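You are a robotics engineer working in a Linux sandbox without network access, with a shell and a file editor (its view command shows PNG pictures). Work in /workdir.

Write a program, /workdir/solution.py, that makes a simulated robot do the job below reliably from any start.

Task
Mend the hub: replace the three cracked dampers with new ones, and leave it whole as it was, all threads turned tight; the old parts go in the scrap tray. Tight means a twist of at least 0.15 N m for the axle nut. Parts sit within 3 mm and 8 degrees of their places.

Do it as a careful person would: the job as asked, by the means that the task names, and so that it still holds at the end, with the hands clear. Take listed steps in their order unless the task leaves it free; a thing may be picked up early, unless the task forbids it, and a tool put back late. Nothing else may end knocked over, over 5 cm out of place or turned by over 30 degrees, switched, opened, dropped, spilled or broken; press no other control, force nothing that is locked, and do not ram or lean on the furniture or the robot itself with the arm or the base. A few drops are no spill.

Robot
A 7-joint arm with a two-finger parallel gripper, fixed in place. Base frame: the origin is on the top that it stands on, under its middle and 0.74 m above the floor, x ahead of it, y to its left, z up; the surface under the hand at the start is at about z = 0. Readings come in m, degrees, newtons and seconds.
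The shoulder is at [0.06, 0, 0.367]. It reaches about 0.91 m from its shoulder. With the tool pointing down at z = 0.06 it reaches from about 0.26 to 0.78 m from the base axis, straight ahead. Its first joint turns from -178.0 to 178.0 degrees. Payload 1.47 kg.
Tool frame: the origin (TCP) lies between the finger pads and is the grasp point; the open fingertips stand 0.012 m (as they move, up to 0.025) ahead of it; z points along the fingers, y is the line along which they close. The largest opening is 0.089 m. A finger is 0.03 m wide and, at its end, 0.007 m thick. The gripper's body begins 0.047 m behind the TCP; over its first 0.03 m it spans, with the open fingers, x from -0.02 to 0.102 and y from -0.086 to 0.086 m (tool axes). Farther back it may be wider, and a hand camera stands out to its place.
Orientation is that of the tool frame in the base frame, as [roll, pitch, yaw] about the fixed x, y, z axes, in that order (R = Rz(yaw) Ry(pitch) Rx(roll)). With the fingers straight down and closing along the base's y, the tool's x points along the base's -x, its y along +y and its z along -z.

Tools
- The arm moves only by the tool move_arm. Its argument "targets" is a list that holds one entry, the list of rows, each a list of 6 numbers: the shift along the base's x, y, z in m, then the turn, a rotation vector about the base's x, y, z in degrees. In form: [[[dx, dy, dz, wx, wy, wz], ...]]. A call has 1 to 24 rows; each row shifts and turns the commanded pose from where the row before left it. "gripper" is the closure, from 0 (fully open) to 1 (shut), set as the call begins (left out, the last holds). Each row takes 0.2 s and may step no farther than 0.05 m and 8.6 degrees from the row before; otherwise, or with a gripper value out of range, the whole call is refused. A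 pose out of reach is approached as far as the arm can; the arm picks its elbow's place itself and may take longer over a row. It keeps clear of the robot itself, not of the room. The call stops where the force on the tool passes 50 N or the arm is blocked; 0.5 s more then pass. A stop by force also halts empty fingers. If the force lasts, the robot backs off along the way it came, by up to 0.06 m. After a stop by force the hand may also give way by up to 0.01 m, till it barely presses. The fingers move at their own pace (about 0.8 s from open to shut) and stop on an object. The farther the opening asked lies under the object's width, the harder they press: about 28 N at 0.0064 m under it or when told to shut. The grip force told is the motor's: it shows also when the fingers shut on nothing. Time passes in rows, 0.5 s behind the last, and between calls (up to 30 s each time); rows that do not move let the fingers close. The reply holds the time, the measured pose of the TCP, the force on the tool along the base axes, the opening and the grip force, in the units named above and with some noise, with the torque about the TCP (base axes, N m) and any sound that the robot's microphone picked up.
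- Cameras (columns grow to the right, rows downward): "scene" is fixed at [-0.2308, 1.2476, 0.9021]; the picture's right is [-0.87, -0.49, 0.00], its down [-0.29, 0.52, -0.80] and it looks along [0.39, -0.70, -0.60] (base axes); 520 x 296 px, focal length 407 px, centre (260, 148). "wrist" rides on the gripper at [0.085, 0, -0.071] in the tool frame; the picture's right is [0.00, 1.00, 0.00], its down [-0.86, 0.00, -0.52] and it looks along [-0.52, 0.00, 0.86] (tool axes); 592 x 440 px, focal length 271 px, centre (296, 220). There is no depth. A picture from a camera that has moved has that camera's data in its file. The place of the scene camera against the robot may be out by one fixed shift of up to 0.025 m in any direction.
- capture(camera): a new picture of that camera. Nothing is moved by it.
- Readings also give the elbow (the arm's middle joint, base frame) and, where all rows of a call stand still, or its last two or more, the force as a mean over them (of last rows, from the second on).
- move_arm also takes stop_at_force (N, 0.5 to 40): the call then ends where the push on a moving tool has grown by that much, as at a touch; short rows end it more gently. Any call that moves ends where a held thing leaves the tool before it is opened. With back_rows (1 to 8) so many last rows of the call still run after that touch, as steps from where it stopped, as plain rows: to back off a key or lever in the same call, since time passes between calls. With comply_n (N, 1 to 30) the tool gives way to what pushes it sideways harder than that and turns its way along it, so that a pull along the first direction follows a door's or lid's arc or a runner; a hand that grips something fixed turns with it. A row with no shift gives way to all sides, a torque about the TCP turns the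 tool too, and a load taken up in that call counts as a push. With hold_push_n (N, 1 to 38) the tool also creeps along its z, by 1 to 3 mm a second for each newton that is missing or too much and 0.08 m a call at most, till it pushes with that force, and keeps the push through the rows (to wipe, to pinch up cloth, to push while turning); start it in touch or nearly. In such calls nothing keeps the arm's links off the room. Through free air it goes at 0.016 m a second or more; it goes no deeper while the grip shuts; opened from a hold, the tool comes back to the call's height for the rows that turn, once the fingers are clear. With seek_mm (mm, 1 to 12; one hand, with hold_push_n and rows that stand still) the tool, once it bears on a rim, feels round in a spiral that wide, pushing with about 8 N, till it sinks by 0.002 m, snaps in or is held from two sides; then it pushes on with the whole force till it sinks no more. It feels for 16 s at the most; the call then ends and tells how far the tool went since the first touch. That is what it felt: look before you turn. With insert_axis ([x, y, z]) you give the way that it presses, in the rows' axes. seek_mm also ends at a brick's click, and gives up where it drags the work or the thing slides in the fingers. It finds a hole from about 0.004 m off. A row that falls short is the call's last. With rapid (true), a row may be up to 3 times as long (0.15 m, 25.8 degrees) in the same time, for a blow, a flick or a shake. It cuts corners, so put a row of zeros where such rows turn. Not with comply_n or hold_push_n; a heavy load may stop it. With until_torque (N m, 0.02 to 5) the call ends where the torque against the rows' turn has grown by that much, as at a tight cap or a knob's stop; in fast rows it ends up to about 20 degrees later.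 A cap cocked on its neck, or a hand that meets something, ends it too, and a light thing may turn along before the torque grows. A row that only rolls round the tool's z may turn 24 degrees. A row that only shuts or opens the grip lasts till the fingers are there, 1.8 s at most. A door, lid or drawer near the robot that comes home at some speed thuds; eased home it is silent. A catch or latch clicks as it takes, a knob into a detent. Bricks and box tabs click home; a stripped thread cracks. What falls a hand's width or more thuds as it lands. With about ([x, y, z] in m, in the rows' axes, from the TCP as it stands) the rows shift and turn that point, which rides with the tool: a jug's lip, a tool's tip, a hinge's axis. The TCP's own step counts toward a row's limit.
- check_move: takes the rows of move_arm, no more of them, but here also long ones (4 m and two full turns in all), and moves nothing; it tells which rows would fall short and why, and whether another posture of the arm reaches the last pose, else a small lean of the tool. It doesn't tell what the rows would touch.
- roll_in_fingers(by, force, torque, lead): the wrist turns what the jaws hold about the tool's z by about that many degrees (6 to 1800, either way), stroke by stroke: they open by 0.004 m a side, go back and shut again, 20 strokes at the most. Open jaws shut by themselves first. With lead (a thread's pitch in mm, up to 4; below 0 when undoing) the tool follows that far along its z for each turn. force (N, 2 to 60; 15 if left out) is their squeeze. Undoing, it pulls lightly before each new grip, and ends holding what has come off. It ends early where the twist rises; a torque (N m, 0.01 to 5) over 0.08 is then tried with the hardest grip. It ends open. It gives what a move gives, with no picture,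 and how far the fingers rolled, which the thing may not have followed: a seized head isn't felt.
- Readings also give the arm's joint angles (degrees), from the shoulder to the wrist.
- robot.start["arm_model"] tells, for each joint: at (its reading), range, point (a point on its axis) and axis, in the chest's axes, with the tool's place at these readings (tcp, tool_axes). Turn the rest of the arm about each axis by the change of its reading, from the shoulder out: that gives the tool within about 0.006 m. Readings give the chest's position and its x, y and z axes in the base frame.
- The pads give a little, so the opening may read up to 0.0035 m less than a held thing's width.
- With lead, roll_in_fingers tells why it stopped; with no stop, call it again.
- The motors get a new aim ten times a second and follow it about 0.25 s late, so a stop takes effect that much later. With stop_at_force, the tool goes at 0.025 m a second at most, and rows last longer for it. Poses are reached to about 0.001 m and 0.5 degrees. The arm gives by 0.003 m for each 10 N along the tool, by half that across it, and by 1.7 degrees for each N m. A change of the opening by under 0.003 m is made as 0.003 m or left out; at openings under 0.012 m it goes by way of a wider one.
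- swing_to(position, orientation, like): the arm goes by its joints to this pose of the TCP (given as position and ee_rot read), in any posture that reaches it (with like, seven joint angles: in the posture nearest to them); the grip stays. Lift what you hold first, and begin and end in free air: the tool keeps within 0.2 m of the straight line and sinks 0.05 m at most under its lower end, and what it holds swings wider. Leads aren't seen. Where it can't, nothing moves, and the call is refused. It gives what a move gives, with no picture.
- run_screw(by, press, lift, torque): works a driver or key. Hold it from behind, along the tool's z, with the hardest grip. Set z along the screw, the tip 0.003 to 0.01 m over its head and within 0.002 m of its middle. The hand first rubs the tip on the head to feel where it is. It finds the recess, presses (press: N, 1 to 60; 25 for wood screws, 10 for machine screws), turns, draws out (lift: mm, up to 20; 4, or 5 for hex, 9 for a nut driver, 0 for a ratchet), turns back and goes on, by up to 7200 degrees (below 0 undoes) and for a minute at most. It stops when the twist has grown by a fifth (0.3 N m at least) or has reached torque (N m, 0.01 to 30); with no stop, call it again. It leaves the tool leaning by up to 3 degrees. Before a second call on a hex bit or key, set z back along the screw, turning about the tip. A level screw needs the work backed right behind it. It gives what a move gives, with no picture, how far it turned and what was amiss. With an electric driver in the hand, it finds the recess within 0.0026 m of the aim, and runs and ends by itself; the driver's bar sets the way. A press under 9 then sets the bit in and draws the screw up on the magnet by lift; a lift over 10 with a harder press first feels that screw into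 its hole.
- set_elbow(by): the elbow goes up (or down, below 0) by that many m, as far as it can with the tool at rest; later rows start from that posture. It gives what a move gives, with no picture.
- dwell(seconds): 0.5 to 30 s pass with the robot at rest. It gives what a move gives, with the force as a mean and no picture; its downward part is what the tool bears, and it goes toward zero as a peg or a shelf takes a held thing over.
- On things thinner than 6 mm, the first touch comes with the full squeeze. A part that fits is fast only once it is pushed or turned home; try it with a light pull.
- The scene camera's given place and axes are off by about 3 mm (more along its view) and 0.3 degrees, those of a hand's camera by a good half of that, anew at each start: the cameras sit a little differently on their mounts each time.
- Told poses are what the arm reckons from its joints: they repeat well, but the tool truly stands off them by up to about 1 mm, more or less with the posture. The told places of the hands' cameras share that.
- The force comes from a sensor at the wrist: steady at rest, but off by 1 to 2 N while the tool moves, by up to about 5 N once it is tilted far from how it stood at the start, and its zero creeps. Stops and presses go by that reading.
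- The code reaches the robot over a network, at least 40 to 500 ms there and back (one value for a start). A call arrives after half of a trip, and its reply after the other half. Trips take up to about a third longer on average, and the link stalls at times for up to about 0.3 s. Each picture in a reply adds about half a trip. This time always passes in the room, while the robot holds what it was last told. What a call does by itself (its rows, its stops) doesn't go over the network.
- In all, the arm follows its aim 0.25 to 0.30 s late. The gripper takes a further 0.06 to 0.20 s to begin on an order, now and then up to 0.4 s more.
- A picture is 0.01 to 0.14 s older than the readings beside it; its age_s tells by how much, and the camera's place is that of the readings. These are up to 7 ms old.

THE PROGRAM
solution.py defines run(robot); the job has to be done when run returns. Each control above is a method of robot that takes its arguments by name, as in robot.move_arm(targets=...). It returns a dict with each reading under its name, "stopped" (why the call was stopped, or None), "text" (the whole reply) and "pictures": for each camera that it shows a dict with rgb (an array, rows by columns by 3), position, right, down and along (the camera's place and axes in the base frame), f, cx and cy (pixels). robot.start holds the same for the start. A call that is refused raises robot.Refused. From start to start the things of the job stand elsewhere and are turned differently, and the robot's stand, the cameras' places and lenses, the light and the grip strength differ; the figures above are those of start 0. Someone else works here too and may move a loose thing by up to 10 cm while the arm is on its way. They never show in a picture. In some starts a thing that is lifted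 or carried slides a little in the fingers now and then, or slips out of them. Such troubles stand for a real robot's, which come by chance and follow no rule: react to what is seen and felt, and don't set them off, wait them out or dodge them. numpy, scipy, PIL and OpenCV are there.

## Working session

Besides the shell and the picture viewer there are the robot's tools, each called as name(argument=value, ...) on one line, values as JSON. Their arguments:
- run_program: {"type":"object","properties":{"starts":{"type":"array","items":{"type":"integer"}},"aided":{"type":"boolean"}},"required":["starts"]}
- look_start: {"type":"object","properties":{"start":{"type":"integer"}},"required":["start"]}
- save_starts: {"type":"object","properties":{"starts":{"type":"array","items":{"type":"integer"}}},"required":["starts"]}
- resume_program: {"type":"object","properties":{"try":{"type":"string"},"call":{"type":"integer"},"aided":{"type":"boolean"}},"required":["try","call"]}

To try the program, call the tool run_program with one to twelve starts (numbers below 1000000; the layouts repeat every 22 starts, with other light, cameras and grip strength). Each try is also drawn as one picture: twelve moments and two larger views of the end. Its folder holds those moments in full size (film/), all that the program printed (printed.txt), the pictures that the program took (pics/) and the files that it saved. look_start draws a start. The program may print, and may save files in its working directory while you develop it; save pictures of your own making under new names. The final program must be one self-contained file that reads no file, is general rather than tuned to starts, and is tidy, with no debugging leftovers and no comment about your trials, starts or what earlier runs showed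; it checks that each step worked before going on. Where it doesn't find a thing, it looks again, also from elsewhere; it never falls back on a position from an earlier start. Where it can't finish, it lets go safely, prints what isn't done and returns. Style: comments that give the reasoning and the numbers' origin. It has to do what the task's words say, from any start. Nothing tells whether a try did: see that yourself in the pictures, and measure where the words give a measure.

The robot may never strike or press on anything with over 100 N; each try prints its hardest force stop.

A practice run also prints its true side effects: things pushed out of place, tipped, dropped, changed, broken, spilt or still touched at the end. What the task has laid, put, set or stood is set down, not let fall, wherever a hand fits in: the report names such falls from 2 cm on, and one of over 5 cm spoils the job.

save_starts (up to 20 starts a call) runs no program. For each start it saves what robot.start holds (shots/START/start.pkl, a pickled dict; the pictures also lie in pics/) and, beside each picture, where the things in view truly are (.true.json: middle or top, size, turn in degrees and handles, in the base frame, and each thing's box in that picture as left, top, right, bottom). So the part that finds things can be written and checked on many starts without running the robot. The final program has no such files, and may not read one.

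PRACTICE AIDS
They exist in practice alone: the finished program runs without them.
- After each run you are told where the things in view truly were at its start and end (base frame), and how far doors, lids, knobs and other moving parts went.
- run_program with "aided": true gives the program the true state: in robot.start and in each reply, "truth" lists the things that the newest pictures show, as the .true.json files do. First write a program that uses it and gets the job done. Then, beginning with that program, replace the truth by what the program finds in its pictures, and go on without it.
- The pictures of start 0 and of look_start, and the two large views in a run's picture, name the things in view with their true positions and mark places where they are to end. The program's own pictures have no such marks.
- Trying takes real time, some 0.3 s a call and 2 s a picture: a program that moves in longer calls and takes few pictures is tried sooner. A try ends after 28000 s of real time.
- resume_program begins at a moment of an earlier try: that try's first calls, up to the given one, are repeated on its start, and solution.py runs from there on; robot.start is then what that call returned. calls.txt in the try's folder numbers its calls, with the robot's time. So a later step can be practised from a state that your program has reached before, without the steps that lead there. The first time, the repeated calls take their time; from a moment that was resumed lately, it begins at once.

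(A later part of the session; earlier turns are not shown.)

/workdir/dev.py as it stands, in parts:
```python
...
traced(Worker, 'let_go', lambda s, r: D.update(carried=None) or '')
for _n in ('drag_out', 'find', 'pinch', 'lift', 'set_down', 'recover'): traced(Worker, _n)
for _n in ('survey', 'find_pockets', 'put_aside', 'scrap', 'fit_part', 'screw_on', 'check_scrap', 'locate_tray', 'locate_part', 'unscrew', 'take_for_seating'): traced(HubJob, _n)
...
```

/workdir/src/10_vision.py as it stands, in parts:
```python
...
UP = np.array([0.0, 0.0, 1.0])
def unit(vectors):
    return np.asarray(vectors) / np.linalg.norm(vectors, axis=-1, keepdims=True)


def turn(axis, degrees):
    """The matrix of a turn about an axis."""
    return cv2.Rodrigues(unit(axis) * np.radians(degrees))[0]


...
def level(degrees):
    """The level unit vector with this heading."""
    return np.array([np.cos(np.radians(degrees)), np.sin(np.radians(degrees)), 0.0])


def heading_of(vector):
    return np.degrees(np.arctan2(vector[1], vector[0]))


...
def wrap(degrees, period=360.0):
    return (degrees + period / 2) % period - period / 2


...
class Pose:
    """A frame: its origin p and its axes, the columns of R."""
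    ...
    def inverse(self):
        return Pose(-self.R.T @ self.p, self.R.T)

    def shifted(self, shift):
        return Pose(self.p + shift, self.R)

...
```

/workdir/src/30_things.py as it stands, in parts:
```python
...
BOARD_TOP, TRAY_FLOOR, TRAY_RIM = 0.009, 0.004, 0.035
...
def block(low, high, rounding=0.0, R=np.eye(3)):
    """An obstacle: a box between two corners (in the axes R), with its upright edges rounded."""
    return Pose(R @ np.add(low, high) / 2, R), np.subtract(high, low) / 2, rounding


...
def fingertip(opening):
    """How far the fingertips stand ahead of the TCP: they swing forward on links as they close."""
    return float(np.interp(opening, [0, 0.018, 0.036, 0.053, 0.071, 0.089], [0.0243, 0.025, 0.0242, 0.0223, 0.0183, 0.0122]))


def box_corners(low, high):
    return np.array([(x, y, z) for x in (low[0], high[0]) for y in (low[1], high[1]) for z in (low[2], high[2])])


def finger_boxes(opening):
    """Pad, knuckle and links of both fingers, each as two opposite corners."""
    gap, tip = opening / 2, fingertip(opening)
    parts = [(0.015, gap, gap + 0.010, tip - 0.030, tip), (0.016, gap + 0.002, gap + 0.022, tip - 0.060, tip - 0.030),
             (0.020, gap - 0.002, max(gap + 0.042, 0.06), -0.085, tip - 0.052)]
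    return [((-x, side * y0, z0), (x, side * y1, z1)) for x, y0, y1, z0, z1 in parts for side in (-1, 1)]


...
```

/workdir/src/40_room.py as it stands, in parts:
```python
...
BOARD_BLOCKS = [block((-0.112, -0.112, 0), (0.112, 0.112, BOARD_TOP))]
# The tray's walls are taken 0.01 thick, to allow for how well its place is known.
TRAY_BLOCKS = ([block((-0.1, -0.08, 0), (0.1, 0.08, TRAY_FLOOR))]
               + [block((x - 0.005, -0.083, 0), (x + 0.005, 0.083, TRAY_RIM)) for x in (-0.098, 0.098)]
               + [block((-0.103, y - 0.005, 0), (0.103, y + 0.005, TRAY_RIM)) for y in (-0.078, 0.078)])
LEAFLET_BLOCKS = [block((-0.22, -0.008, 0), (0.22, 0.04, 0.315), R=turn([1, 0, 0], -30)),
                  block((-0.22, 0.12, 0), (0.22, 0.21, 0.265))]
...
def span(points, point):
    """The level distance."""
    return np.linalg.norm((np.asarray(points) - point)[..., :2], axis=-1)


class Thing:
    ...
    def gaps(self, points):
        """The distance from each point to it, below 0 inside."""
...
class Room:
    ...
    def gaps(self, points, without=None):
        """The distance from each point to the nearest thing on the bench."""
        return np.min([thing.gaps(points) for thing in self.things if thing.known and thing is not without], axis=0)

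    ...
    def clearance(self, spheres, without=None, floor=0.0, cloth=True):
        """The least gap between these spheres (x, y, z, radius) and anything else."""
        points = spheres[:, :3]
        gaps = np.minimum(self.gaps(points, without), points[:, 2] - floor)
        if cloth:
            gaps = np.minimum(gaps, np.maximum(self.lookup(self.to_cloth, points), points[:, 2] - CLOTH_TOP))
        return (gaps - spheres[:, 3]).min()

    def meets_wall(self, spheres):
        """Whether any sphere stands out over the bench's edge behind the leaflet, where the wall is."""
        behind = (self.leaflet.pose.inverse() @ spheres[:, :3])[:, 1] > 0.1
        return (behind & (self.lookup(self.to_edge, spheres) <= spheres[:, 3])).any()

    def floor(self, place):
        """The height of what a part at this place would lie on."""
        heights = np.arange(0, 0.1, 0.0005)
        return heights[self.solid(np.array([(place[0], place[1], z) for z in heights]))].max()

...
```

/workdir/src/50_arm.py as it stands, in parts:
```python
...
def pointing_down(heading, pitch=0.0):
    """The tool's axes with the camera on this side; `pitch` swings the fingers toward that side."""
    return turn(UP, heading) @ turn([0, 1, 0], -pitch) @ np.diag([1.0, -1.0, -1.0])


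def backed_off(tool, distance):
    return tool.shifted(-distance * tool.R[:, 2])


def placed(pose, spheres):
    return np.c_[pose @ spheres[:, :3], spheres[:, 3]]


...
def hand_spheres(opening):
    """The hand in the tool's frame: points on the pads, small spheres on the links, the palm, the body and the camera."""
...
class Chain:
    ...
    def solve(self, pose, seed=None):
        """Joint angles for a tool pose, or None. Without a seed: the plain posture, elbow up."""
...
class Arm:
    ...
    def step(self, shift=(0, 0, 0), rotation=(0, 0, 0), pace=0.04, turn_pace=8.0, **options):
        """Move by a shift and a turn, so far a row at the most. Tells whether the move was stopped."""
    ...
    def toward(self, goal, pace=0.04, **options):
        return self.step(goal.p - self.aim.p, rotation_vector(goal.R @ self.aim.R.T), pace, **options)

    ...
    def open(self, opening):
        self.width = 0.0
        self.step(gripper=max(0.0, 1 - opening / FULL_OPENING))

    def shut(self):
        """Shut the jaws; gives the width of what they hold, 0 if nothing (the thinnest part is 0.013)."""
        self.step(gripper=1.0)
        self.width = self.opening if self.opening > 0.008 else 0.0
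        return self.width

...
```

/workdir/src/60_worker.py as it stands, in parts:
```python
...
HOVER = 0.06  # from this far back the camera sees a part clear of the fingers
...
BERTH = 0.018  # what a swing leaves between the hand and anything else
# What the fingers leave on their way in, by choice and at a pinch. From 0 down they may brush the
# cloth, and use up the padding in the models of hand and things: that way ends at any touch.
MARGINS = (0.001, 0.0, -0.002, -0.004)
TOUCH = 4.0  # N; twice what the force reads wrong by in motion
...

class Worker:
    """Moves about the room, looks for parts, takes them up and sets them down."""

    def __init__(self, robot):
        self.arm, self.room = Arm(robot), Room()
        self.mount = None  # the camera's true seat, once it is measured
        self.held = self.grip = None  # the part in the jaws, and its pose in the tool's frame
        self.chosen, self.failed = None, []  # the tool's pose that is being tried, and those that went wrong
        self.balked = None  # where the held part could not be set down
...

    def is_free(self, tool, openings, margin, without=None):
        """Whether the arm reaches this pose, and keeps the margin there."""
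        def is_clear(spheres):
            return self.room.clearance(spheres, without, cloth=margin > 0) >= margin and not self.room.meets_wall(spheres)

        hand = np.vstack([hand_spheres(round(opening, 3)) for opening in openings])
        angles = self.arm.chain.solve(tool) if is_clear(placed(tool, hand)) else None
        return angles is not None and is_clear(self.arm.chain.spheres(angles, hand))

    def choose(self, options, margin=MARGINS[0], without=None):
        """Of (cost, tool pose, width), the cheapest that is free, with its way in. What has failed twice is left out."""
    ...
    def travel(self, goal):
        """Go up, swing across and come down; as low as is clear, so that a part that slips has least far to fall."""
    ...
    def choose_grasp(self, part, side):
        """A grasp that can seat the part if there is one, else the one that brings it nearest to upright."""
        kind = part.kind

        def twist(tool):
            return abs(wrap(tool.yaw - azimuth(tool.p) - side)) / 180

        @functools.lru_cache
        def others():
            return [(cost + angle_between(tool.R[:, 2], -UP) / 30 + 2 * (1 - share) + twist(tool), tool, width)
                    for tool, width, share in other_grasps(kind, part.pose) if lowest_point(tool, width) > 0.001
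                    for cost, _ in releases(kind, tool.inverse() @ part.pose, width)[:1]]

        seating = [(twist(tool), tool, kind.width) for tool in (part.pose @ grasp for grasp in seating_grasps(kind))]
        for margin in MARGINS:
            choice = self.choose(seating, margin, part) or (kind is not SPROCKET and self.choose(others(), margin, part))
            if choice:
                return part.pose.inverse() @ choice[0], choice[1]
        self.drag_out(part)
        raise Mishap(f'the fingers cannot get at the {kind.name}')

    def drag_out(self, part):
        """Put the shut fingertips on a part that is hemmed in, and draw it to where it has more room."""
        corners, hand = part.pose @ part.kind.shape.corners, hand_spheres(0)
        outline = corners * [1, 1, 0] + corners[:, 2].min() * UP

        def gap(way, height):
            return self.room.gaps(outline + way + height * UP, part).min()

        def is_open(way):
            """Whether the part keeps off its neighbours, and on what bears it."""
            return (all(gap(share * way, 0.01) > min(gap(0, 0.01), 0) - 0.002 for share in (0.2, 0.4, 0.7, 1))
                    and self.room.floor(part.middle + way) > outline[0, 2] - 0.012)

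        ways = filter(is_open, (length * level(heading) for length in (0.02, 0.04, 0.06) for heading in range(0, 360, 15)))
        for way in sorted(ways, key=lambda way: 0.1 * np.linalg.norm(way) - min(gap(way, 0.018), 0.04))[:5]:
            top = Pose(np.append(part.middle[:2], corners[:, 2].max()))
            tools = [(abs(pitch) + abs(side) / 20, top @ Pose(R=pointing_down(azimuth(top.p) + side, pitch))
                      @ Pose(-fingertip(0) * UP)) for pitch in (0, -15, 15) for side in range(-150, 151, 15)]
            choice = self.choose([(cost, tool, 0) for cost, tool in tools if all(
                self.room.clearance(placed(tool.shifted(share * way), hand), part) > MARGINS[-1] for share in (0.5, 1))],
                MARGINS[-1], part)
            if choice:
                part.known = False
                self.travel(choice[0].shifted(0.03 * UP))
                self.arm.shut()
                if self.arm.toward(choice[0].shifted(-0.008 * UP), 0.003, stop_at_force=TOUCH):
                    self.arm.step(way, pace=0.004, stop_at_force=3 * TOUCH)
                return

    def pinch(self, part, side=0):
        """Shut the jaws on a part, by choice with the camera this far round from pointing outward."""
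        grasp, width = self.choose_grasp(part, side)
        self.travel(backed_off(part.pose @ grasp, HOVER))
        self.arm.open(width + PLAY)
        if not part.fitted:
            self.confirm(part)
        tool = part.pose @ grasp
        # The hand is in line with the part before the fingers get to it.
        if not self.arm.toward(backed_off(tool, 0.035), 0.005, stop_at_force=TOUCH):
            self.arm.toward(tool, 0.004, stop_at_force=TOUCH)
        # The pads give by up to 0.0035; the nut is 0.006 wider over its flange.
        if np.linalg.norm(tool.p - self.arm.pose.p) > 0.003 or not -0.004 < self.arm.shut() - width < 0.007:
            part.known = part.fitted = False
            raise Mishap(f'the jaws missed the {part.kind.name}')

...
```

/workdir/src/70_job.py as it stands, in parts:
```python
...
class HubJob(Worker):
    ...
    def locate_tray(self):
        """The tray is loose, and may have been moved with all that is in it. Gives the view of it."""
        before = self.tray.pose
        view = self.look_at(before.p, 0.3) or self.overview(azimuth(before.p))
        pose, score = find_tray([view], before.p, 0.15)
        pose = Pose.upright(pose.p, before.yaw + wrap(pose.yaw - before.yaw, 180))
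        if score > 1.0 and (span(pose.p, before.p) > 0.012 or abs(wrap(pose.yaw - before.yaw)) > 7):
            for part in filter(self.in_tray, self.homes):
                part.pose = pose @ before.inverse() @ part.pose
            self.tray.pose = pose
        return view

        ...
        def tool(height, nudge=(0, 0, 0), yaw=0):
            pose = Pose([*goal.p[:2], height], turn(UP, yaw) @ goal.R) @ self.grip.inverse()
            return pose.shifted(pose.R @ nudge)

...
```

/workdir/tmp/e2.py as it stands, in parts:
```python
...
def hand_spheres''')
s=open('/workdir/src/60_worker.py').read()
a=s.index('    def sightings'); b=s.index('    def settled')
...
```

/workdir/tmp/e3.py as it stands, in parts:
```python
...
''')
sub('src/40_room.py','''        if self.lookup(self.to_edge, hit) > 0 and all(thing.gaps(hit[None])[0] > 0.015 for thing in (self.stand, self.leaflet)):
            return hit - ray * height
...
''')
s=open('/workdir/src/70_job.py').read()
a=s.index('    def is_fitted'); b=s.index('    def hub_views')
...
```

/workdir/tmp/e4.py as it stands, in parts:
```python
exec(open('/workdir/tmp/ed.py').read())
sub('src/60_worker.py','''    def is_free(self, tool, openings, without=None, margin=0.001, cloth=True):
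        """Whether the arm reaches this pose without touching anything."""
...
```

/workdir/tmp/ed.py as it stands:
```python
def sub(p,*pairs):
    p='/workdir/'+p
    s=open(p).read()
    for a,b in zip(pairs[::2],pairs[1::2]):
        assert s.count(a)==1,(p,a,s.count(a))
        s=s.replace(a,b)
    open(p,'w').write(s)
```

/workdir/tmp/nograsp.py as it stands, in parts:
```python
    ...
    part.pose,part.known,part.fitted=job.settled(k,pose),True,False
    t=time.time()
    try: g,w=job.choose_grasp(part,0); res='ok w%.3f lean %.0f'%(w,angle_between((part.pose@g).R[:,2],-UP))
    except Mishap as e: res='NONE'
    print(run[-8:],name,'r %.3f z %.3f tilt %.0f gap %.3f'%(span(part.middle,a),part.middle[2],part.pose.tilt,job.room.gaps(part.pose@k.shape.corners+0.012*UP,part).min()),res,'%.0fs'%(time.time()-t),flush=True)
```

```bash
cd /workdir && cat > tmp/e5.py <<'EOF'
exec(open('/workdir/tmp/ed.py').read())
s=open('/workdir/src/60_worker.py').read()
a=s.index('    def drag_out'); b=s.index('    def pinch')
s=s[:a]+'''    def push_out(self, part):
        """Push a part that is hemmed in to where it has more room."""
        corners = part.pose @ part.kind.shape.corners
        bottom = corners[:, 2].min()

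        def gap(way, height):
            return self.room.gaps(corners * [1, 1, 0] + way + (bottom + height) * UP, part).min()

        def is_open(way):
            """Whether the part keeps off its neighbours, and on what bears it."""
            return (all(gap(share * way, 0.01) > min(gap(0, 0.01), 0) - 0.003 for share in (0.2, 0.4, 0.7, 1))
                    and self.room.floor(part.middle + way) > bottom - 0.012)

        ways = filter(is_open, (length * level(heading) for length in (0.02, 0.04, 0.06) for heading in range(0, 360, 15)))
        for way in sorted(ways, key=lambda way: 0.1 * np.linalg.norm(way) - min(gap(way, 0.018), 0.04))[:20]:
            choice = self.choose([(cost, tool, 0) for cost, tool in pushes(corners, unit(way))
                                  if all(self.is_clear(placed(tool.shifted(share * way), hand_spheres(0)), MARGINS[-1], part)
                                         for share in (0, 1, 0.5, 0.25, 0.75))], MARGINS[-1], part)
            if choice:
                part.known = False
                self.travel(backed_off(choice[0], HOVER))
                self.arm.shut()
                if not self.arm.toward(choice[0], 0.004, stop_at_force=TOUCH):
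                    self.arm.step(way, pace=0.003, stop_at_force=2 * TOUCH)
                    part.pose = part.pose.shifted(way)
                return

'''+s[b:]
open('/workdir/src/60_worker.py','w').write(s)
sub('src/60_worker.py','self.drag_out(part)','self.push_out(part)','''class Worker:''','''def pushes(corners, direction):
    """Poses of the tool, each with a cost, that have the shut fingertips just behind a part and under its top."""
    middle, top = corners.mean(0), corners[:, 2].max()
    rear = middle + direction * ((corners - middle) @ direction).min()
    tips = box_corners(*finger_boxes(0)[0])[1::2, :] * [1, 1, 0]
    for lean, side in [(0, 0)] + [(lean, side) for lean in (15, 30) for side in range(0, 360, 45)]:
        for twist in range(-150, 151, 30):
            R = turn(level(side), lean) @ pointing_down(heading_of(direction) + twist)
            front = np.abs(tips @ R.T @ direction).max() + 0.003
            for z in (middle[2], top - 0.004):
                tip = np.append((rear - front * direction)[:2], z)
                yield lean + 1000 * z, Pose(tip - fingertip(0) * R[:, 2], R)


class Worker:''','''    def is_free(self, tool, openings, margin, without=None):
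        """Whether the arm reaches this pose, and keeps the margin there."""
        def is_clear(spheres):
            return self.room.clearance(spheres, without, cloth=margin > 0) >= margin and not self.room.meets_wall(spheres)

        hand = np.vstack([hand_spheres(round(opening, 3)) for opening in openings])
        angles = self.arm.chain.solve(tool) if is_clear(placed(tool, hand)) else None
        return angles is not None and is_clear(self.arm.chain.spheres(angles, hand))
''','''    def is_clear(self, spheres, margin, without):
        spheres = np.c_[spheres[:, :3], np.maximum(spheres[:, 3] + margin, 0)]
        return self.room.clearance(spheres, without, cloth=margin > 0) > 0 and not self.room.meets_wall(spheres)

    def is_free(self, tool, openings, margin, without=None):
        """Whether the arm reaches this pose, and keeps the margin there."""
        hand = np.vstack([hand_spheres(round(opening, 3)) for opening in openings])
        angles = self.arm.chain.solve(tool) if self.is_clear(placed(tool, hand), margin, without) else None
        return angles is not None and self.is_clear(self.arm.chain.spheres(angles, hand), margin, without)
''','''# What the fingers leave on their way in, by choice and at a pinch. From 0 down they may brush the
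# cloth, and use up the padding in the models of hand and things: that way ends at any touch.
MARGINS = (0.001, 0.0, -0.002, -0.004)''','''# What the hand leaves on its way in, by choice and at a pinch. From 0 down it may brush the soft
# cloth, and use up the padding round its links: that way ends at any touch.
MARGINS = (0.001, 0.0, -0.004)''')
sub('src/40_room.py','''# The tray's walls are taken 0.01 thick, to allow for how well its place is known.
TRAY_BLOCKS = ([block((-0.1, -0.08, 0), (0.1, 0.08, TRAY_FLOOR))]
               + [block((x - 0.005, -0.083, 0), (x + 0.005, 0.083, TRAY_RIM)) for x in (-0.098, 0.098)]
               + [block((-0.103, y - 0.005, 0), (0.103, y + 0.005, TRAY_RIM)) for y in (-0.078, 0.078)])
''','''# The tray's walls are taken 0.01 thick, as they slope and its place is known to about 0.001.
TRAY_BLOCKS = ([block((-0.1, -0.08, 0), (0.1, 0.08, TRAY_FLOOR))]
               + [block((x - 0.005, -0.081, 0), (x + 0.005, 0.081, TRAY_RIM)) for x in (-0.096, 0.096)]
               + [block((-0.101, y - 0.005, 0), (0.101, y + 0.005, TRAY_RIM)) for y in (-0.076, 0.076)])
''')
sub('src/70_job.py','''        if score > 1.0 and (span(pose.p, before.p) > 0.012 or abs(wrap(pose.yaw - before.yaw)) > 7):
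            for part in filter(self.in_tray, self.homes):
                part.pose = pose @ before.inverse() @ part.pose
            self.tray.pose = pose
''','''        if score > 1.0:
            for part in filter(self.in_tray, self.homes):
                part.pose = pose @ before.inverse() @ part.pose
            self.tray.pose = pose
''')
sub('dev.py',"'drag_out'","'push_out'")
sub('tmp/nograsp.py',"    t=time.time()\n","""    t=time.time()
    class Pushed(Exception): pass
    def tr(goal): raise Pushed
    job.travel=tr
""","    except Mishap as e: res='NONE'\n","    except Mishap as e: res='NONE'\n    except Pushed: res='PUSH'\n")
EOF
python3 tmp/e5.py && ./build.sh && grep -h "find_tray" runs/02[157]_*/log.txt runs/029*/log.txt | awk '$2>30' | sed -E 's/.*\((.*) 0.0 \| y(.*) t0.0\) score/\1 \2/' | awk '{printf "%s,%s,%s(%s) ", $1,$2,$3,$4}' | tr ' ' '\n' | uniq | tr '\n' ' ' | cut -c1-900; cat > devcfg.py <<'EOF'
RESUME='/workdir/runs/027_start33/state10.pk'
STOP_AFTER=11
def PREP(job):
    p=job.cracked[1]; p.known=p.fitted=False; p.pose=Pose(job.arm.pose.p)
EOF
nohup nice python3 tmp/nograsp.py 1 210 > tmp/nograsp.txt 2>&1 &
```

```text
1905 solution.py
162.4,-290.9,6.3(1.45) 166.9,-290.9,8.5(1.41) 163.9,-295.4,6.4(1.36) 277.0,-728.0,89.5(0.99) 280.0,-731.0,91.3(1.22) 280.0,-732.5,94.5(1.10) 358.3,0.2,44.0(1.06) 361.3,4.7,42.7(1.20) 364.3,0.2,43.7(1.50) 217.3,263.7,90.5(1.17) 215.8,220.2,90.0(1.00) 218.8,262.2,92.8(0.96) 217.3,241.7,86.4(0.98) 217.3,205.7,86.8(0.96) 220.3,260.2,91.8(0.90) 215.8,223.2,89.2(0.98) 320.4,69.4,45.0(1.04) 322.9,70.4,47.7(1.16) 319.9,67.4,47.3(1.56) 113.8,310.8,47.3(1.07) 99.3,293.3,52.6(0.95) 109.8,305.3,47.3(0.94) 97.8,291.8,54.9(0.97) 96.3,290.3,49.2(0.91) 97.8,290.3,56.3(0.93) 96.3,288.8,49.2(0.91) 1.5,-359.9,139.1(1.97) 1.5,-359.9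,139.1(1.92) 1.5,-359.9,139.0(1.79) 1.5,-359.9,139.1(1.78) 1.5,-359.9,139.6(1.77) 1.5,-359.9,139.1(1.78) 1.5,-359.9,139.4(1.77) 1.5,-359.9,139.1(1.78) 1.5,-359.9,139.5(1.77) 1.5,-359.9,139.1(1.78) 209.0,145.1,86.3(1.75) 209.0,143.6,86.9(1.75) 209.0,143.6,87.6(1.65) 209.0,142.1,87
```

resume_program(try="027_start33", call=198, aided=true)

```text
start 33: the program ran to its end; ended at 679 s after 112 calls; force stops 0; side effects: none; picture: runs/031_start33/film.png
truly, at the start (base frame, m): rear hub middle [0.26, 0.339, 0.066], turned -95.0 degrees; rear sprocket middle [0.26, 0.339, 0.077], turned -5.0 degrees; spacer collar middle [0.26, 0.339, 0.106], turned -95.0 degrees; new damper middle [0.243, 0.556, 0.021], turned 117.0 degrees; new damper middle [0.23, 0.627, 0.021], turned 53.0 degrees; new damper middle [0.296, 0.486, 0.021], turned -177.0 degrees; axle nut middle [0.26, 0.339, 0.12], turned -95.0 degrees; hub scrap top [0.209, 0.144, 0.004], turned -93.0 degrees; leaflet middle [0.513, 0.331, 0.133], turned -88.0 degrees; scrap tray middle [0.209, 0.144, 0.018], turned -93.0 degrees
truly, at the end (base frame, m): rear hub middle [0.26, 0.339, 0.066], turned -95.0 degrees; rear sprocket middle [0.01, 0.535, 0.021], turned 36.0 degrees; spacer collar middle [0.354, 0.225, 0.008], turned -91.0 degrees; new damper middle [0.243, 0.556, 0.021], turned 117.0 degrees; new damper middle [0.23, 0.627, 0.021], turned 53.0 degrees; new damper middle [0.296, 0.486, 0.021], turned -177.0 degrees; axle nut middle [0.101, 0.34, 0.007], turned 23.0 degrees; cracked damper middle [0.234, 0.199, 0.016], turned 80.0 degrees; cracked damper middle [0.37, 0.055, 0.012], turned -170.0 degrees; cracked damper middle [0.238, 0.308, 0.058], turned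 -125.0 degrees; hub scrap top [0.209, 0.137, 0.004], turned -93.0 degrees; scrap tray middle [0.209, 0.137, 0.018], turned -93.0 degrees; leaflet middle [0.513, 0.331, 0.133], turned -88.0 degrees
STOPPED at step 10 put a cracked damper in the tray : a place is out of reach
428s #194 choose_grasp: the fingers cannot get at the cracked damper; 469s #209 choose_grasp: the fingers cannot get at the cracked damper; 520s #228 choose_grasp: the fingers cannot get at the cracked damper; 565s #244 choose_grasp: the fingers cannot get at the cracked damper; 613s #260 choose_grasp: the fingers cannot get at the cracked damper; 653s #279 set_down: a place is out of reach; 655s #280 set_down: a place is out of reach; 657s #281 set_down: a place is out of reach; 658s #282 set_down: a place is out of reach; 660s #283 set_down: a place is out of reach
```

```bash
cd /workdir && cat devcfg.py && wc -l src/*.py && cat tmp/nograsp.txt | awk '{print $NF}' | sort | uniq -c; tail -5 tmp/nograsp.txt; ls runs 2>/dev/null | tail; ls
```

```text
RESUME='/workdir/runs/027_start33/state10.pk'
STOP_AFTER=11
def PREP(job):
    p=job.cracked[1]; p.known=p.fitted=False; p.pose=Pose(job.arm.pose.p)
  236 src/10_vision.py
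   51 src/20_fit.py
  365 src/30_things.py
  152 src/40_room.py
  171 src/50_arm.py
  394 src/60_worker.py
  383 src/70_job.py
 1752 total
     15 0s
      1 10s
      1 15s
      1 1s
      2 21s
     17 2s
     23 3s
      3 4s
      3 5s
      3 6s
      3 8s
      4 9s
1_start9 new damper r 0.199 z 0.027 tilt 90 gap 0.012 ok w0.028 lean 39 3s
_start24 cracked damper r 0.156 z 0.014 tilt 90 gap 0.002 ok w0.053 lean 0 2s
_start40 cracked damper r 0.049 z 0.078 tilt 90 gap 0.012 ok w0.028 lean 58 3s
1_start7 axle nut r 0.217 z 0.011 tilt 105 gap 0.106 ok w0.024 lean 20 2s
_start40 axle nut r 0.054 z 0.091 tilt 105 gap 0.012 ok w0.024 lean 20 8s
026_start36
026_start38
027_start32
027_start33
027_start36
027_start38
028_start33
029_start33
030_start33
031_start33
__pycache__
build.sh
dev.py
devcfg.py
lib0.py
lib1.py
main0.py
pics
runs
shots
solution.py
src
start0
tmp
```

```bash
cd /workdir && cat src/50_arm.py
```

```text
# ---------------------------------------------------------------------------------------------
# The arm.

FULL_OPENING = 0.089
ROW_GRAIN = np.repeat([0.0001, 0.1], 3)


class Mishap(Exception):
    """A step went wrong; another try may mend it."""


def pointing_down(heading, pitch=0.0):
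    """The tool's axes with the camera on this side; `pitch` swings the fingers toward that side."""
    return turn(UP, heading) @ turn([0, 1, 0], -pitch) @ np.diag([1.0, -1.0, -1.0])


def backed_off(tool, distance):
    return tool.shifted(-distance * tool.R[:, 2])


def placed(pose, spheres):
    return np.c_[pose @ spheres[:, :3], spheres[:, 3]]


def filled(low, high, spacing, radius):
    """Spheres all through a box."""
    xs, ys, zs = (np.linspace(a, b, 2 + int(abs(b - a) / spacing)) for a, b in zip(low, high))
    return [(x, y, z, radius) for x in xs for y in ys for z in zs]


@functools.lru_cache
def hand_spheres(opening):
    """The hand in the tool's frame: points on the pads, small spheres on the links, the palm, the body and the camera."""
    rows = []
    for i, corners in enumerate(finger_boxes(opening)):
        rows += filled(*corners, *((0.012, 0) if i < 2 else (0.025, 0.005)))
    rows += [(0, y, -0.067, 0.02) for y in (-0.02, 0.02)] + [(0, 0, z, 0.048) for z in (-0.12, -0.15, -0.19, -0.24)]
    rows += [(0.083, y, -0.072, 0.026) for y in (-0.025, 0, 0.025)] + [(0.065, 0, -0.11, 0.035)]
    return np.array(rows)


class Chain:
    """The arm's joints, from the robot's own model of them."""

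    def __init__(self, start):
        model, chest = start['arm_model'], np.array(start['chest position'])
        self.zero, self.points = np.array(model['at']), model['point'] + chest
        self.axes = model['axis'] / np.linalg.norm(model['axis'], axis=1)[:, None]
        self.tool = Pose(model['tcp'] + chest, Rotation.from_matrix(np.transpose(model['tool_axes'])).as_matrix())
        # Plans leave each joint 10 degrees, and keep the elbow bent: at 40 degrees it has 0.015 m to give.
        self.limits = (np.array(model['range']) + [10, -10]).T
        self.limits[0, 3] = 40

    def forward(self, angles):
        """The tool's pose, and a point on and the direction of each joint's axis."""
        R, shift, points, axes = np.eye(3), np.zeros(3), [], []
        for point, axis, angle in zip(self.points, self.axes, np.radians(angles - self.zero)):
            points.append(R @ point + shift)
            axes.append(R @ axis)
            R = R @ cv2.Rodrigues(axis * angle)[0]
            shift = points[-1] - R @ point
        return Pose(shift, R) @ self.tool, np.array(points), np.array(axes)

    def solve(self, pose, seed=None):
        """Joint angles for a tool pose, or None. Without a seed: the plain posture, elbow up."""
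        if seed is None:
            toward = azimuth(backed_off(pose, 0.2).p)
            seed = [toward, 20, 0, 110, 0, 50, wrap(toward - pose.yaw)]
        angles = np.clip(seed, *self.limits)
        for _ in range(30):
            tool, points, axes = self.forward(angles)
            # A radian counts as 0.3 m.
            error = np.r_[pose.p - tool.p, 0.3 * cv2.Rodrigues(pose.R @ tool.R.T)[0].ravel()]
            if np.linalg.norm(error) < 3e-4:
                return angles
            slopes = np.vstack([np.cross(axes, tool.p - points).T, 0.3 * axes.T])
            for _ in range(2):
                step = np.degrees(slopes.T @ np.linalg.solve(slopes @ slopes.T + 1e-4 * np.eye(6), error))
                slopes[:, np.where(step > 0, angles >= self.limits[1], angles <= self.limits[0])] = 0
            angles = np.clip(angles + step / max(1, np.abs(step).max() / 25), *self.limits)
        return None

    def spheres(self, angles, hand):
        """The hand, the forearm, and the elbow's motor, which stands out to the right, at these angles."""
        tool, points, axes = self.forward(angles)
        arm = np.vstack([np.linspace(points[5], points[3], 6), points[3] - 0.06 * axes[3]])
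        return np.vstack([placed(tool, hand), np.c_[arm, np.full(7, 0.06)]])


class Arm:
    """The robot's calls. `pose` is the measured pose; `aim` the commanded one, from which the rows count."""

    def __init__(self, robot):
        self.robot, self.chain = robot, Chain(robot.start)
        self.width = 0.0  # of what the jaws hold
        self.note(robot.start, None)

    def note(self, reply, aim):
        self.reply, self.opening, self.joints = reply, reply['grip_width'], np.array(reply['joint angles'])
        self.pose = Pose(reply['position'], Rotation.from_euler('xyz', reply['ee_rot'], degrees=True).as_matrix())
        # The robot drops an aim that it cannot get to, and takes up the measured pose.
        self.aim = aim if aim and np.linalg.norm(aim.p - self.pose.p) < 0.006 else self.pose
        if self.width and (self.opening < self.width - 0.006 or reply['finger_force'] < 5):
            self.width = 0.0
            raise Mishap('the part slipped')

    def step(self, shift=(0, 0, 0), rotation=(0, 0, 0), pace=0.04, turn_pace=8.0, **options):
        """Move by a shift and a turn, so far a row at the most. Tells whether the move was stopped."""
        count = max(1, int(np.ceil(max(np.linalg.norm(shift) / pace, np.linalg.norm(rotation) / turn_pace) - 1e-6)))
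        # The robot rounds each row, so the way is marked out on its grain: then the errors do not add up.
        marks = np.round(np.linspace(0, np.r_[shift, rotation], count + 1) / ROW_GRAIN) * ROW_GRAIN
        for done in range(0, count, 24):
            rows = np.diff(marks[done:done + 25], axis=0).round(4)
            reply = self.robot.move_arm(targets=[rows.tolist()], **options)
            way = rows.sum(0) * np.repeat([1, np.pi / 180], 3)
            if not reply['stopped']:
                self.note(reply, self.aim.nudged(way))
                continue
            # After a touch the aim lies on the rows' line, as far along as the tool got.
            share = (reply['position'] - self.aim.p) @ way[:3] / max(way[:3] @ way[:3], 1e-9)
            self.note(reply, self.aim.nudged(share * way) if 'stop_at_force' in options else None)
            return True
        return False

    def toward(self, goal, pace=0.04, **options):
        return self.step(goal.p - self.aim.p, rotation_vector(goal.R @ self.aim.R.T), pace, **options)

    def glide(self, goal, pace=0.04, **options):
        """Go straight to a pose that is expected to be free."""
        if self.toward(goal, pace, **options) or np.linalg.norm(goal.p - self.pose.p) > 0.006:
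            raise Mishap('the hand was held up on its way')

    def swing(self, goal, angles, halvings=2):
        """Go to a pose by the joints. Tells whether the robot found a way."""
        orientation = Rotation.from_matrix(goal.R).as_euler('xyz', degrees=True)
        try:
            reply = self.robot.swing_to(position=goal.p.tolist(), orientation=orientation.tolist(), like=angles.tolist())
        except self.robot.Refused:
            # The robot refuses a way that sags, as it does between unlike postures: prop up its middle.
            half = (self.joints + angles) / 2
            middle = self.chain.forward(half)[0]
            middle.p[2] = max(middle.p[2], self.aim.p[2], goal.p[2])
            half = self.chain.solve(middle, half)
            return (halvings > 0 and half is not None
                    and self.swing(middle, half, halvings - 1) and self.swing(goal, angles, halvings - 1))
        self.note(reply, goal)
        if reply['stopped']:
            raise Mishap('the arm was held up on its way')
        return True

    def open(self, opening):
        self.width = 0.0
        self.step(gripper=max(0.0, 1 - opening / FULL_OPENING))

    def shut(self):
        """Shut the jaws; gives the width of what they hold, 0 if nothing (the thinnest part is 0.013)."""
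        self.step(gripper=1.0)
        self.width = self.opening if self.opening > 0.008 else 0.0
        return self.width

    def load(self):
        """The upward force on the tool, as a mean at rest."""
        self.note(self.robot.dwell(seconds=0.5), self.aim)
        return self.reply['mean force'][2]

    def picture(self):
        # A picture is up to 0.14 s older than the pose that is told with it: let the arm come to rest.
        time.sleep(0.3)
        return self.robot.capture(camera='wrist')['pictures']['wrist']
```

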